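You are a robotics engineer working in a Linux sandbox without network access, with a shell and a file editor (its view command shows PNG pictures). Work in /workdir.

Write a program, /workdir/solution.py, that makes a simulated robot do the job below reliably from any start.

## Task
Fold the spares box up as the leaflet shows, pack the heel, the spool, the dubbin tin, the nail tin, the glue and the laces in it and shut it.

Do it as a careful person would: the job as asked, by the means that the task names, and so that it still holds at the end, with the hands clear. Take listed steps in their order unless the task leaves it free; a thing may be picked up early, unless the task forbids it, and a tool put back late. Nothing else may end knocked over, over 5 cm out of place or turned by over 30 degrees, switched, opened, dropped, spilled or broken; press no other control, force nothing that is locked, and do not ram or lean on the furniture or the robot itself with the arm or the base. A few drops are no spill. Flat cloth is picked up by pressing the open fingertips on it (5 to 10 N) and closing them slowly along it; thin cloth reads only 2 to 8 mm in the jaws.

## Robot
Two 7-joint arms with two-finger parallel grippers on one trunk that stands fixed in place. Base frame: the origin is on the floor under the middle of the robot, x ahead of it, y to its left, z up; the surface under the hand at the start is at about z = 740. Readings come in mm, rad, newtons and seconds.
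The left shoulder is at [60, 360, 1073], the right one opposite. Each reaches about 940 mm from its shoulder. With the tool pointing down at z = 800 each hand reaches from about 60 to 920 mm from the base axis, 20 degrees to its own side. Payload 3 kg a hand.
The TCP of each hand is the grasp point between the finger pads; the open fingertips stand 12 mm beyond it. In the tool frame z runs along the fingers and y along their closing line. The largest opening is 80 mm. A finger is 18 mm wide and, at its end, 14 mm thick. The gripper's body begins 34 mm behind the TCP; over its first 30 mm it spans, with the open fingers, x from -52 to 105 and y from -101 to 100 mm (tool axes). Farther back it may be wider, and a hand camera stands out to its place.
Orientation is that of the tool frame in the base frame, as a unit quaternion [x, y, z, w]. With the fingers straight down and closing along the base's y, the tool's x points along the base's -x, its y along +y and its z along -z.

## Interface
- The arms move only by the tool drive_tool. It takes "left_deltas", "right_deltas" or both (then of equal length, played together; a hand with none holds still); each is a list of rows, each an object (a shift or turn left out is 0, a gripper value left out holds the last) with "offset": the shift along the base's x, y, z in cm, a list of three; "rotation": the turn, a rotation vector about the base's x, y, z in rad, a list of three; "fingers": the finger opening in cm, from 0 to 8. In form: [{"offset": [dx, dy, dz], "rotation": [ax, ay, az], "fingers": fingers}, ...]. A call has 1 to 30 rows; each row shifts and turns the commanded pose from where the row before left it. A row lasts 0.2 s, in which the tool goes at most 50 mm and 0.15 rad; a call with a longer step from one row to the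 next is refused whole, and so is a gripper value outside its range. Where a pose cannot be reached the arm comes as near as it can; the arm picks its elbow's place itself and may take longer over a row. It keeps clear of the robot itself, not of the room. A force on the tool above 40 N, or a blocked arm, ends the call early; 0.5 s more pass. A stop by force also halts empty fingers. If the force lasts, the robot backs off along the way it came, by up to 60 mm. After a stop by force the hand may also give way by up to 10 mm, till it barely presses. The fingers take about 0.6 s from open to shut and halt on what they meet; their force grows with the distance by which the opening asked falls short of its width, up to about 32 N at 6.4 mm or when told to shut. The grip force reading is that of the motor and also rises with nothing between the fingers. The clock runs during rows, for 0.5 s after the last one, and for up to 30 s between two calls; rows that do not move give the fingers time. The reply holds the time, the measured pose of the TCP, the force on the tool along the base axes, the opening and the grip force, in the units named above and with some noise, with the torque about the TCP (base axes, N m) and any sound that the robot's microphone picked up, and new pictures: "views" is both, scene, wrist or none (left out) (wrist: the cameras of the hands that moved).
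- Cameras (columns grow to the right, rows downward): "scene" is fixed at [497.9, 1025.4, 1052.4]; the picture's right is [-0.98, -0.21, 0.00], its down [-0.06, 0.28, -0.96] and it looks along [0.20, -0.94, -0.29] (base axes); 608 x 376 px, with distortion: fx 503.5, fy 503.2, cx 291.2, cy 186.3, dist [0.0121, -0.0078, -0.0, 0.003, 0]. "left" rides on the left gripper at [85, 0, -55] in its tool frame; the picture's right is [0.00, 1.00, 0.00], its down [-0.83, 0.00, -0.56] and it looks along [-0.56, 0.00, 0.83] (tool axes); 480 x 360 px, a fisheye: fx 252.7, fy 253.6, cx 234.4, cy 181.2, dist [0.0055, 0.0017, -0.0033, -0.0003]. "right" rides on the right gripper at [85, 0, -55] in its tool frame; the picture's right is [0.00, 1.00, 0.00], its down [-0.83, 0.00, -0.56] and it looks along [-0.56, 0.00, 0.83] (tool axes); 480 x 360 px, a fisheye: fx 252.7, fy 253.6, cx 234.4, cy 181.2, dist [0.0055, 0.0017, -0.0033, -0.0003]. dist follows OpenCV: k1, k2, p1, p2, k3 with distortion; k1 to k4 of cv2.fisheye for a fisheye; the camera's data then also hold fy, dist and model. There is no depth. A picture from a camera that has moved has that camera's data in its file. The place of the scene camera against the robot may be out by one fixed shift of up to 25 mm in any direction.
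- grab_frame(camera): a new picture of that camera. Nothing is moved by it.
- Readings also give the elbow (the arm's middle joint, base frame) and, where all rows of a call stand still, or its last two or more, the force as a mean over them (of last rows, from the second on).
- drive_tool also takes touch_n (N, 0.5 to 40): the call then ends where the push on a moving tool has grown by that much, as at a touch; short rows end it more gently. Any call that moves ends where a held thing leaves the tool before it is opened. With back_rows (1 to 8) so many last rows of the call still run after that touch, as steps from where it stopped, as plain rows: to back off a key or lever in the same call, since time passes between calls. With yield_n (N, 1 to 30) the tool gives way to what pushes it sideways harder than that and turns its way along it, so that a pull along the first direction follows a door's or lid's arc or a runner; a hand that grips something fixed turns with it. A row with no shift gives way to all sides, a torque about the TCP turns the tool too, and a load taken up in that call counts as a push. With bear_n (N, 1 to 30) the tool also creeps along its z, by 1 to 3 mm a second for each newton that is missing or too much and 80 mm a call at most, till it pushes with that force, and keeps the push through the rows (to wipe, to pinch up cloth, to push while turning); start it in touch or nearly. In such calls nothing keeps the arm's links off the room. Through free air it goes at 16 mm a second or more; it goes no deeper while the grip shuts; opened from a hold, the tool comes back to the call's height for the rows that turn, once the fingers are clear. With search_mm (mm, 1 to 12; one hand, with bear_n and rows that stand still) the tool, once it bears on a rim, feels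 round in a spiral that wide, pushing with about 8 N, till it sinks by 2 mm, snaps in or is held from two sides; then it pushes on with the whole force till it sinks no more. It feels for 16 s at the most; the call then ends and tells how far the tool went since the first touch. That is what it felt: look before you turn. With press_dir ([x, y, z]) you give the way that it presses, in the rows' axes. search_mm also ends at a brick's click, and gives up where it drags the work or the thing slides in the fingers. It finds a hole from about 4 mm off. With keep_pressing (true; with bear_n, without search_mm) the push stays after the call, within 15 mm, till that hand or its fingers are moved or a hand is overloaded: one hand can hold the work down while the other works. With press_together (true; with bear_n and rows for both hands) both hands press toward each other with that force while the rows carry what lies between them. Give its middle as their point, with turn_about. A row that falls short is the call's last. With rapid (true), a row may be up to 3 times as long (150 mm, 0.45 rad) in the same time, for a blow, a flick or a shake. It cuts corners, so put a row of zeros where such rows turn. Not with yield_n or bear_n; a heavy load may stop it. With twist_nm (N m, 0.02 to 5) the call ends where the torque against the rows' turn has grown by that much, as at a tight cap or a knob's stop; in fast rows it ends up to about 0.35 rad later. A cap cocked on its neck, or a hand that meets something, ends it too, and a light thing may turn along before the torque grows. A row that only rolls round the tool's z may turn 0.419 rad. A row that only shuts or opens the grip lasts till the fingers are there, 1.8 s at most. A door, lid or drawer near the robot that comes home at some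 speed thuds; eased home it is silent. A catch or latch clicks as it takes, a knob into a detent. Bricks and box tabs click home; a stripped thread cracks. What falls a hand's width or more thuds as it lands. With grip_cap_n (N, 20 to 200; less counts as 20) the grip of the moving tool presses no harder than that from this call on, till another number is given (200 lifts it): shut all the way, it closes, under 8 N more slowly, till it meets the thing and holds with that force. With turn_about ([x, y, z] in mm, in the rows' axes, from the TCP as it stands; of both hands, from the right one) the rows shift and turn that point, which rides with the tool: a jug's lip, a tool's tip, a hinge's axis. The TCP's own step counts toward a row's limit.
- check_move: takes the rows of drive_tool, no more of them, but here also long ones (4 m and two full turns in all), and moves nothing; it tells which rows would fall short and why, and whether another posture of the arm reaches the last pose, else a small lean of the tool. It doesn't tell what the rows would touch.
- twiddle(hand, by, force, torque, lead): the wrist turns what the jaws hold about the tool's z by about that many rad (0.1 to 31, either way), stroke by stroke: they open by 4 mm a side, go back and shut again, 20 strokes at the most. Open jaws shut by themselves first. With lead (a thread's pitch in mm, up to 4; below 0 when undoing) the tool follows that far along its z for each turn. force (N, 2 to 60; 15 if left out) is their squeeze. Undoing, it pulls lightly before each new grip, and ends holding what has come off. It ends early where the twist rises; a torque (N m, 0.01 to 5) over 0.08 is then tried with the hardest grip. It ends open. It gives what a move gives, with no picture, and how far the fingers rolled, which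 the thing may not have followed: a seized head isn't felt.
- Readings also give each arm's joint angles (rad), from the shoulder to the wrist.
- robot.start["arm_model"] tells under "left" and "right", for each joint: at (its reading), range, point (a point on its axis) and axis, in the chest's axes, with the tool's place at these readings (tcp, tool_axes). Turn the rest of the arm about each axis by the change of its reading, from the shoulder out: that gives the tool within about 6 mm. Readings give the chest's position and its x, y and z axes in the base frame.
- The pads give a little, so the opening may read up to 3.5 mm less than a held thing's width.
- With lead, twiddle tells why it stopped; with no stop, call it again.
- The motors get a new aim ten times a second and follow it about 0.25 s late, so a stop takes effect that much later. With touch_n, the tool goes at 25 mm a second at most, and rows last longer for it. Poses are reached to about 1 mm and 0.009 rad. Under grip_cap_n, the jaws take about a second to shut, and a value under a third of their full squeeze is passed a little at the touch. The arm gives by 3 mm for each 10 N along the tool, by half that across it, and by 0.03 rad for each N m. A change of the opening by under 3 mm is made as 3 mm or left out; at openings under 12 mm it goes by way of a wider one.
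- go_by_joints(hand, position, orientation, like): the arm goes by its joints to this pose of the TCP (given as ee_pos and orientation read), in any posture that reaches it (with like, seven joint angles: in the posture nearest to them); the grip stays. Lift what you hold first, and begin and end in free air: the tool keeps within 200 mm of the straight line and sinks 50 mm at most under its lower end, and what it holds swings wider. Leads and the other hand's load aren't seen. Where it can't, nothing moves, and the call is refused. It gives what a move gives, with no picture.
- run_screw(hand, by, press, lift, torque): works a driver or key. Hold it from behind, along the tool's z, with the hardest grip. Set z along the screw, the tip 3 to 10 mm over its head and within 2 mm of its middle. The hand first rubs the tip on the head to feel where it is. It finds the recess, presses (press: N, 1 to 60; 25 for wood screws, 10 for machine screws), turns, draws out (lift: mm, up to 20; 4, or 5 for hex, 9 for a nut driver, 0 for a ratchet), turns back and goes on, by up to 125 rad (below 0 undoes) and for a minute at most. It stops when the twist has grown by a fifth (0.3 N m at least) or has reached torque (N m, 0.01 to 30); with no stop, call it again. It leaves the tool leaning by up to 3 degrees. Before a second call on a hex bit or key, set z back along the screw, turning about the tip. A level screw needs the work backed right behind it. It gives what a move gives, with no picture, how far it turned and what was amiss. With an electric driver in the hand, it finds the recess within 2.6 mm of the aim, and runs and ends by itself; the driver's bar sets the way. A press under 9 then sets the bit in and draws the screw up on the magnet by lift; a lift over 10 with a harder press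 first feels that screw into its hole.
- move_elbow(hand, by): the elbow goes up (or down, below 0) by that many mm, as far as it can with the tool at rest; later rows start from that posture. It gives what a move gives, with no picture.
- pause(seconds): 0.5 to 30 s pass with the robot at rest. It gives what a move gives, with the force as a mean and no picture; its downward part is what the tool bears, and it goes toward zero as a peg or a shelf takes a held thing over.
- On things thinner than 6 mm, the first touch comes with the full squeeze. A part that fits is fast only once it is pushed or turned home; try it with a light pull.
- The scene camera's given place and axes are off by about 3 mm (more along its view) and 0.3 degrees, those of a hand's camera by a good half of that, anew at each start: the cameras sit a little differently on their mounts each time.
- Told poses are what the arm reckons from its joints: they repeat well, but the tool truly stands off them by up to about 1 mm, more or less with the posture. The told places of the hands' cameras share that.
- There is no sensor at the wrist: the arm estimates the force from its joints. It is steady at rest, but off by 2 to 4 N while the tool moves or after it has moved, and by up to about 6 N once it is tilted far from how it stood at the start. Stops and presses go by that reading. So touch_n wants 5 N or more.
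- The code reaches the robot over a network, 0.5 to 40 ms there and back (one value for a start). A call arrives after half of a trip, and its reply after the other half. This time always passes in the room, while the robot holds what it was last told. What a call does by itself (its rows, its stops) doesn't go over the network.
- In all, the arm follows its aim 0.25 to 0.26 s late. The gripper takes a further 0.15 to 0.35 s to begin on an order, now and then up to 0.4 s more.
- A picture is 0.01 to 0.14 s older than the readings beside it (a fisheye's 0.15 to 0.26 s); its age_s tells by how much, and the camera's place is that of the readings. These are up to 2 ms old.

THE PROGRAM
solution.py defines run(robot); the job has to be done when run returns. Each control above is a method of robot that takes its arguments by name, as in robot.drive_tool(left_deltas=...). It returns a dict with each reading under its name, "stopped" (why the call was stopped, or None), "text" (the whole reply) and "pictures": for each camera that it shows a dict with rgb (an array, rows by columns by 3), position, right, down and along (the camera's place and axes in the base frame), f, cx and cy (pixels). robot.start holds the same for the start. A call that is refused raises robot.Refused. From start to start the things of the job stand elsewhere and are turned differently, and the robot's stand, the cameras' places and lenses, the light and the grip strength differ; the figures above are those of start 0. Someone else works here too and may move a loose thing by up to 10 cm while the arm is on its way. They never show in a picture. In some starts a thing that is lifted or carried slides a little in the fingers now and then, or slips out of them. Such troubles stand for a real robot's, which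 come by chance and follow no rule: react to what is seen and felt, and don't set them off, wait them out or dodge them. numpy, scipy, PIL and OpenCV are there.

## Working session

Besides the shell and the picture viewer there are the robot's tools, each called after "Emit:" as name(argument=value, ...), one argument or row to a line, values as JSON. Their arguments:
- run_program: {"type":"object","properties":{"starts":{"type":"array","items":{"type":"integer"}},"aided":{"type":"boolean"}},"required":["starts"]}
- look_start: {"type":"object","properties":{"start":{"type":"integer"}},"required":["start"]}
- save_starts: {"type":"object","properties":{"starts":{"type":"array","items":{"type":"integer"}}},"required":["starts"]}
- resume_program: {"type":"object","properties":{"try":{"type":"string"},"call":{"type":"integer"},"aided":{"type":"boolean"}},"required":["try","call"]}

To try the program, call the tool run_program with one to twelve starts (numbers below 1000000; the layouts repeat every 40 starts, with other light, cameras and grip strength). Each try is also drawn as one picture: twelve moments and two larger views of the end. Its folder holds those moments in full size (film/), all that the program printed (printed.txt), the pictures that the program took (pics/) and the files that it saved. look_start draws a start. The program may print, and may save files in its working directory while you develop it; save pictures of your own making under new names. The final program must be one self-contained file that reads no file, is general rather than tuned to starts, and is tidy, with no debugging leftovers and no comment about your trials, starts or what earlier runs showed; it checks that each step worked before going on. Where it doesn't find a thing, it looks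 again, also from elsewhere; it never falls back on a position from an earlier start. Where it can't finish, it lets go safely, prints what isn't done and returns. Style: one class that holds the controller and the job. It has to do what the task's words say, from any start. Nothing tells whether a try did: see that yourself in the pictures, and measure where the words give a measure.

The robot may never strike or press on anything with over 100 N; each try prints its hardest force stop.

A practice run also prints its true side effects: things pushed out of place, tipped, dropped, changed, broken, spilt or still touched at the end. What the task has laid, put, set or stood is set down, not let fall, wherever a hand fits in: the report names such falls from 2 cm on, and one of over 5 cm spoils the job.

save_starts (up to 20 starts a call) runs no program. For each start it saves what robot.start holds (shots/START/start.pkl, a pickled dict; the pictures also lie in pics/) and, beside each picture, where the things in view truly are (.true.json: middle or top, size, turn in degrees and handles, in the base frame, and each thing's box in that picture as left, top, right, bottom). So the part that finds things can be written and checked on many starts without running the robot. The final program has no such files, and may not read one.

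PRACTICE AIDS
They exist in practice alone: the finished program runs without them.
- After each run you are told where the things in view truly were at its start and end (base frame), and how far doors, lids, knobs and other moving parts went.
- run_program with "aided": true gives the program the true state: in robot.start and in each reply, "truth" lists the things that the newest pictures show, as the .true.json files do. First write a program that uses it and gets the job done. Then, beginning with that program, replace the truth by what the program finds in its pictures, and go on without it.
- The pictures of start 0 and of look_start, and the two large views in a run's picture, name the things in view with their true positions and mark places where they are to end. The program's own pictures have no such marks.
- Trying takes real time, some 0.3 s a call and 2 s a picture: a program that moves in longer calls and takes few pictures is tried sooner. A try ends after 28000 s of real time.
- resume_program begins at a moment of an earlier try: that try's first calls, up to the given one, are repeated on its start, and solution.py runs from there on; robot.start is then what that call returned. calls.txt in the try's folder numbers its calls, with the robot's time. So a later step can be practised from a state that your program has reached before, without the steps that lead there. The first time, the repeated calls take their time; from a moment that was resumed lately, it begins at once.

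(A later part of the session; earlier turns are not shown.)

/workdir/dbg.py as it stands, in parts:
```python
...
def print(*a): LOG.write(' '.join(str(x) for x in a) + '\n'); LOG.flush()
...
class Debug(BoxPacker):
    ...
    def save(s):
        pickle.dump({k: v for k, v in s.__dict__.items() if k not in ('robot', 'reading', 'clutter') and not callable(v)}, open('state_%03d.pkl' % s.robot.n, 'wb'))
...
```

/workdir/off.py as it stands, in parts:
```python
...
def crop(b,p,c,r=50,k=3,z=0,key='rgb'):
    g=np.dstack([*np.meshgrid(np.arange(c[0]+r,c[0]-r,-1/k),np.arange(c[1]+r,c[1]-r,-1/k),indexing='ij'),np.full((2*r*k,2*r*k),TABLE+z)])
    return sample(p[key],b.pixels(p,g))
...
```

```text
truly, at the end (base frame, mm): spares box wall top middle [490.0, -82.0, 795.0], turned to 85.1 degrees (shut 90.0, open 0.0); spares box front wall middle [490.0, -86.0, 768.0], turned to 89.5 degrees (shut 90.0, open 0.0); spares box inner wall middle [490.0, -79.0, 769.0], turned to 94.1 degrees (shut 90.0, open 0.0); spares box lid middle [491.0, 8.0, 792.0], turned to 94.2 degrees (shut 90.0, open 0.0); spares box right side middle [603.0, 0.0, 768.0], turned to 89.6 degrees (shut 90.0, open 0.0); spares box left side middle [379.0, 2.0, 768.0], turned to 89.6 degrees (shut 90.0, open 0.0); spares box back wall middle [491.0, 89.0, 768.0], turned to 87.7 degrees (shut 90.0, open 0.0); leaflet middle [848.0, 148.0, 873.0], turned -90.0 degrees; suede eraser middle [512.0, -582.0, 757.0], turned -90.0 degrees
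truly, parts that move: spares box front wall turns from 90 (shut) to 0 (open) degrees: -0 at the start, -0 to 90.5 on the way, 89.5 at the end; spares box left side turns from 90 (shut) to 0 (open) degrees: 0 at the start, -0.1 to 91.2 on the way, 89.6 at the end; spares box wall top turns from 90 (shut) to 0 (open) degrees: -0 at the start, -0.1 to 98.5 on the way, 85.1 at the end; spares box left front ear turns from 90 (shut) to 0 (open) degrees: -0 at the start, -0 to 164.6 on the way, 89.6 at the end; spares box inner wall turns from 90 (shut) to 0 (open) degrees: -0 at the start, -0 to 110.4 on the way, 94.1 at the end; spares box back wall turns from 90 (shut) to 0 (open) degrees: -0 at the start, -1.2 to 90.6 on the way, 87.7 at the end; spares box left back ear turns from 90 (shut) to 0 (open) degrees: 0 at the start, 0 to 163.8 on the way, 89.8 at the end; spares box right side turns from 90 (shut) to 0 (open) degrees: 0 at the start, 0 to 92 on the way, 89.6 at the end
The box is folded, packed and shut.

start 273: the program ran to its end; ended at 887 s after 458 calls; force stops 0; side effects: none; picture: runs/096_start273/film.png
truly, at the start (base frame, mm): spares box middle [515.0, 254.0, 741.0], turned 22.0 degrees; heel middle [732.0, -119.0, 748.0], turned -96.0 degrees; spares box inside top [515.0, 256.0, 743.0], turned 22.0 degrees; spool middle [410.0, -225.0, 751.0], turned 27.0 degrees; dubbin tin middle [408.0, -36.0, 748.0], turned -145.0 degrees; nail tin middle [552.0, -18.0, 748.0], turned -46.0 degrees; glue middle [597.0, -96.0, 749.0], turned 172.0 degrees; laces middle [488.0, -142.0, 749.0], turned -60.0 degrees; spares box right side middle [644.0, 306.0, 741.0], turned to 0.0 degrees (shut 90.0, open 0.0); spares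 box right back ear middle [602.0, 410.0, 741.0], turned to 0.0 degrees (shut 90.0, open 0.0); spares box right front ear middle [685.0, 201.0, 741.0], turned to -0.0 degrees (shut 90.0, open 0.0); spares box back wall middle [473.0, 359.0, 741.0], turned to -0.0 degrees (shut 90.0, open 0.0); spares box front wall middle [558.0, 149.0, 741.0], turned to -0.0 degrees (shut 90.0, open 0.0); spares box wall top middle [569.0, 121.0, 741.0], turned to -0.0 degrees (shut 90.0, open 0.0); spares box inner wall middle [580.0, 94.0, 741.0], turned to -0.0 degrees (shut 90.0, open 0.0); spares box right lid wing middle [550.0, 510.0, 741.0], turned to 0.0 degrees (shut 90.0, open 0.0)
truly, at the end (base frame, mm): spares box wall top middle [482.0, -81.0, 795.0], turned to 84.7 degrees (shut 90.0, open 0.0); spares box front wall middle [482.0, -84.0, 768.0], turned to 89.5 degrees (shut 90.0, open 0.0); spares box inner wall middle [482.0, -77.0, 769.0], turned to 94.5 degrees (shut 90.0, open 0.0); spares box lid middle [483.0, 10.0, 792.0], turned to 94.2 degrees (shut 90.0, open 0.0); spares box right side middle [595.0, 2.0, 768.0], turned to 89.6 degrees (shut 90.0, open 0.0); spares box left side middle [371.0, 4.0, 768.0], turned to 89.6 degrees (shut 90.0, open 0.0); spares box back wall middle [484.0, 90.0, 768.0], turned to 87.7 degrees (shut 90.0, open 0.0); suede eraser middle [512.0, -482.0, 757.0], turned -90.0 degrees; cream jar middle [422.0, -497.0, 763.0], turned -90.0 degrees
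truly, parts that move: spares box right side turns from 90 (shut) to 0 (open) degrees: 0 at the start, -0.1 to 92 on the way, 89.6 at the end; spares box right back ear turns from 90 (shut) to 0 (open) degrees: 0 at the start, 0 to 165.8 on the way, 89.5 at the end; spares box right front ear turns from 90 (shut) to 0 (open) degrees: -0 at the start, -0 to 165.4 on the way, 89.6 at the end; spares box back wall turns from 90 (shut) to 0 (open) degrees: -0 at the start, -0.2 to 90.6 on the way, 87.7 at the end; spares box front wall turns from 90 (shut) to 0 (open) degrees: -0 at the start, -0 to 90.5 on the way, 89.5 at the end; spares box wall top turns from 90 (shut) to 0 (open) degrees: -0 at the start, -0 to 98.4 on the way, 84.7 at the end; spares box inner wall turns from 90 (shut) to 0 (open) degrees: -0 at the start, -0 to 110.6 on the way, 94.5 at the end; spares box right lid wing turns from 90 (shut) to 0 (open) degrees: 0 at the start, -0.2 to 165 on the way, 94.8 at the end
The box is folded, packed and shut.
```

```bash
cd /workdir && cmp solution.py old87/sol096.py && cmp solution.py runs/096_start242/solution.py && python - <<'E'
import glob
from PIL import Image, ImageDraw
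ds=sorted(glob.glob('runs/096_start*'))
W=Image.new('RGB',(6*320,4*240))
for i,d in enumerate(ds):
    fs=sorted(glob.glob(d+'/pics/*.png'))
    pairs=[k for k,f in enumerate(fs) if 'left' in f]
    before=Image.open(fs[pairs[-2]-1]).crop((80,60,400,300))
    end=Image.open(sorted(glob.glob(d+'/film/*.png'))[-1]); end=end.resize((608,376)).crop((140,90,500,360)).resize((320,240))
    ImageDraw.Draw(before).text((4,4),d[-3:],fill='yellow')
    W.paste(before,((i%6)*320,(i//6)*480)); W.paste(end,((i%6)*320,(i//6)*480+240))
    print(d[-3:],''.join('B' if 'left' in f else ('' if 'left' in fs[k-1] else 'r') for k,f in enumerate(fs) if k>2))
W.save('/tmp/m.png')
E
grep -n "open(\|pickle\|truth\|import " solution.py; grep -n "#" solution.py | cut -c1-170; python -m pyflakes solution.py 2>&1 | head
```

```text
242 BBrBrrrrBrrBrrrrBBBBBBBBBBBBBBBBrrrrrrrrrrrrBB
243 BBrrrrrrrrrrBBBBBBBBBBBBBBBrrrrrrrrrrrrBB
244 BBrrrrrrBBBBBBBBBBBBBBBrrrrrrrrrrrrBB
245 BBrrrrBBBBBBBBBBBBBBBBrrrrrrrrrrrrrrBB
246 BBrrrrrrrrBBBBBBBBBBBBBBBBrrrrrrrrrrrrrBB
247 BBrrrrrrBBBBBBBBBBBBBBBBrrrrrrrrrrrrrBB
262 BBrrrrBBBBBBBBBBBBBBBrrrrrrrrrrrrBB
264 BBrrrrrrBBBBBBBBBBBBBBBBrrrrrrrrrrrrrrBB
270 BBBBBBBBBBBBBBBBBrrrrrBrrrrrrrrBB
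273 BBrBrrrrrrrrrBBBBBBBBBBBBBBBBrrrrrrrrrrrrBB
278 BBrrrrrrBBBBBBBBBBBBBBBrrrrrrrrrrrrBB
279 BBrrrrrrrBrrrBBBBBBBBBBBBBBBrrrrrrrrrrrBrrBB
6:from contextlib import suppress
7:from itertools import product
9:import cv2
10:import numpy as np
11:from scipy.spatial.transform import Rotation
178:# For each spare, in the order of packing: its outline, the heights between which its colour shows, and its place in the box.
331:    # Moving
513:    # Seeing
533:            # Whatever the light and the camera, the table is a shade bluer than the gripper's body along the picture's lower edge.
749:        # Of a spare on edge, all but the top may be in shadow.
810:                # From further ahead the camera looks down more steeply: behind the front wall, and at how a spare stands.
820:    # Handling the spares
992:    # Folding
1212:                # An overload of either hand ends the left one's push.
1215:                # A loose inner wall would spring against narrow jaws and be lifted with them.
1295:            # A lid that has been down before is pushed by its hinge, or it folds first and its wings jam on the back ears.
1327:    # The job
python3.13: No module named pyflakes
```

View /tmp/m.png

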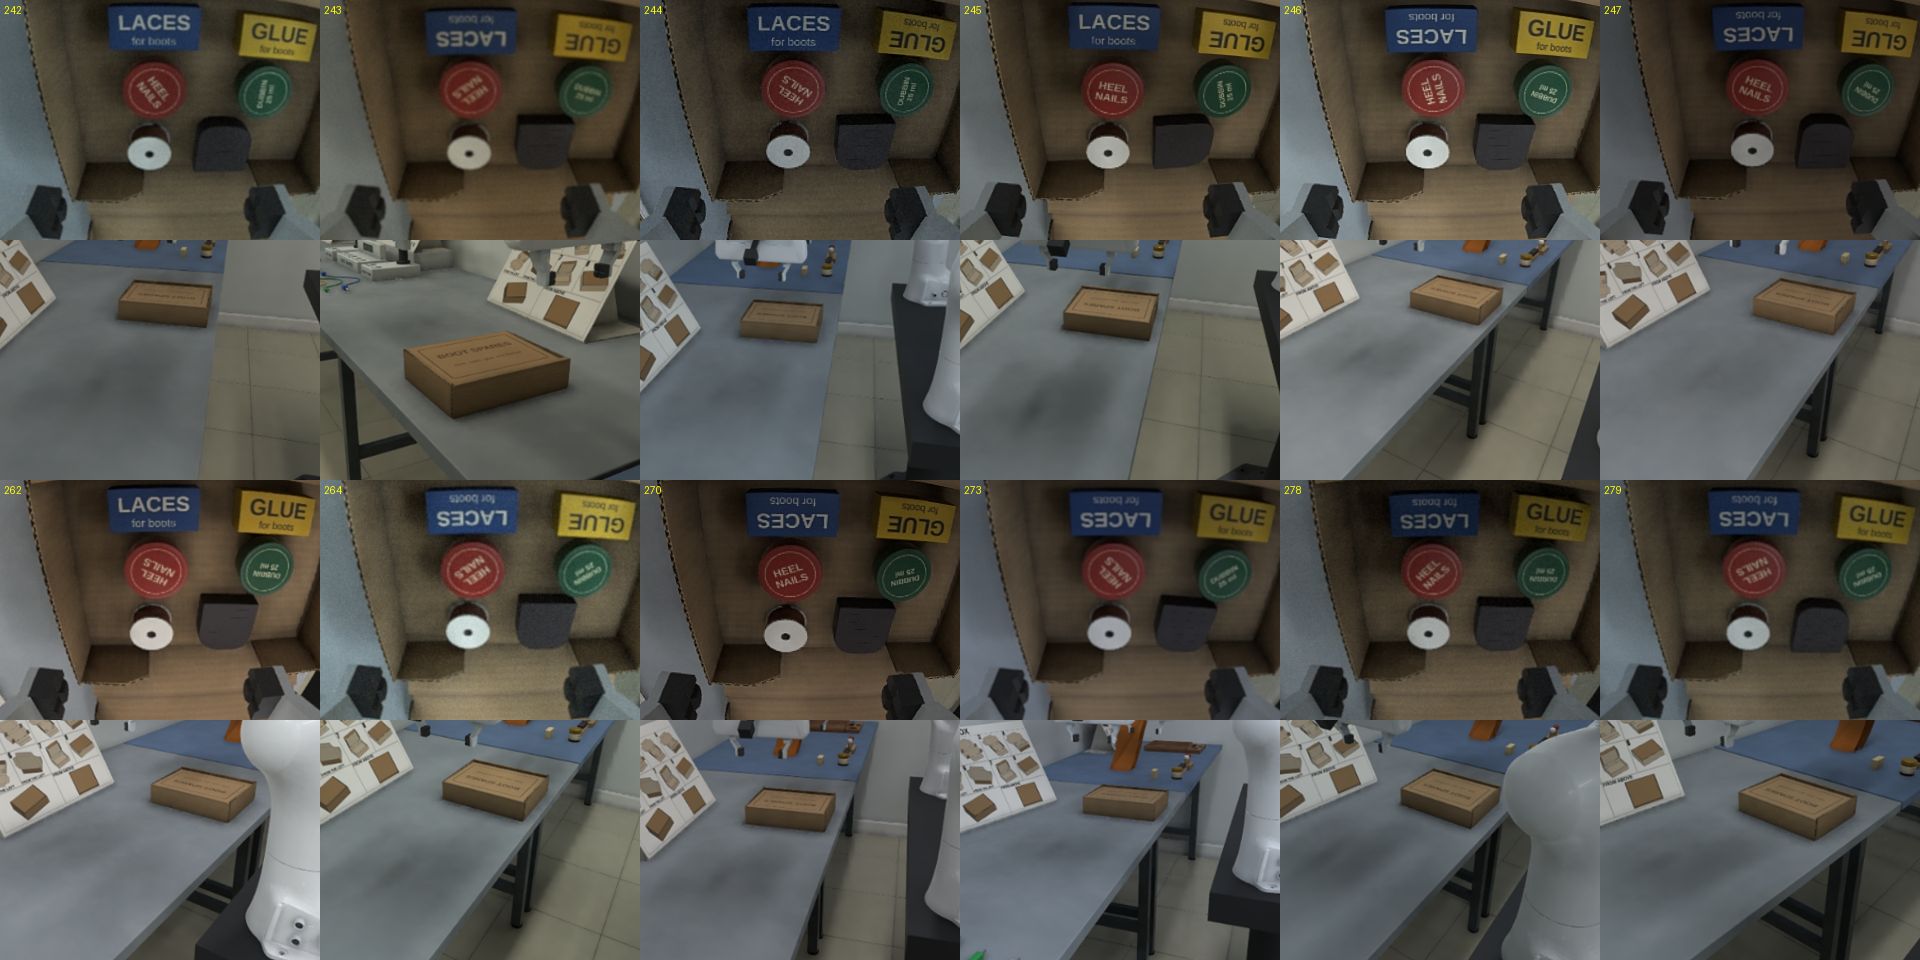

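```bash
cd /workdir && for d in runs/07[6-9]_* runs/08[0-2]_*; do n=$(wc -l < $d/calls.txt 2>/dev/null); echo "${d#runs/} calls=$n dbg=$(grep -c 'practice only' $d/solution.py) $( (cat $d/printed.txt; grep -h 'Stopped\|folded, packed' $d/log.txt) 2>/dev/null | tail -1 | cut -c1-70)"; done; tail -c 300 solution.py
```

```text
076_start200 calls=448 dbg=0 The box is folded, packed and shut.
076_start201 calls=538 dbg=0 The box is folded, packed and shut.
076_start202 calls=433 dbg=0 The box is folded, packed and shut.
076_start203 calls=452 dbg=0 The box is folded, packed and shut.
076_start204 calls=394 dbg=0 The box is folded, packed and shut.
076_start205 calls=458 dbg=0 The box is folded, packed and shut.
076_start206 calls=449 dbg=0 The box is folded, packed and shut.
076_start207 calls=465 dbg=0 The box is folded, packed and shut.
078_start201 calls=464 dbg=1 
079_start201 calls=492 dbg=1 
080_start201 calls=443 dbg=1 
081_start107 calls=529 dbg=1 The box is folded, packed and shut.
081_start114 calls=547 dbg=1 The box is folded, packed and shut.
081_start81 calls=650 dbg=1 The box is folded, packed and shut.
081_start85 calls=618 dbg=1 The box is folded, packed and shut.
081_start88 calls=537 dbg=1 The box is folded, packed and shut.
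081_start93 calls=530 dbg=1 The box is folded, packed and shut.
081_start97 calls=808 dbg=1 Stopped: couldn't shut the lid. Not done: shut the box.
081_start99 calls=595 dbg=1 The box is folded, packed and shut.
082_start81 calls=577 dbg=1 The box is folded, packed and shut.
082_start93 calls=537 dbg=1 The box is folded, packed and shut.
082_start97 calls=588 dbg=1 The box is folded, packed and shut.
082_start99 calls=537 dbg=1 The box is folded, packed and shut.
v2.error, self.robot.Refused) as trouble:
                print(f"Stopped: {trouble}. Not done: {', '.join(what for what, _ in stages[index:])}.")
                self.withdraw()
                return
        print('The box is folded, packed and shut.')


def run(robot):
    BoxPacker(robot).run()
```

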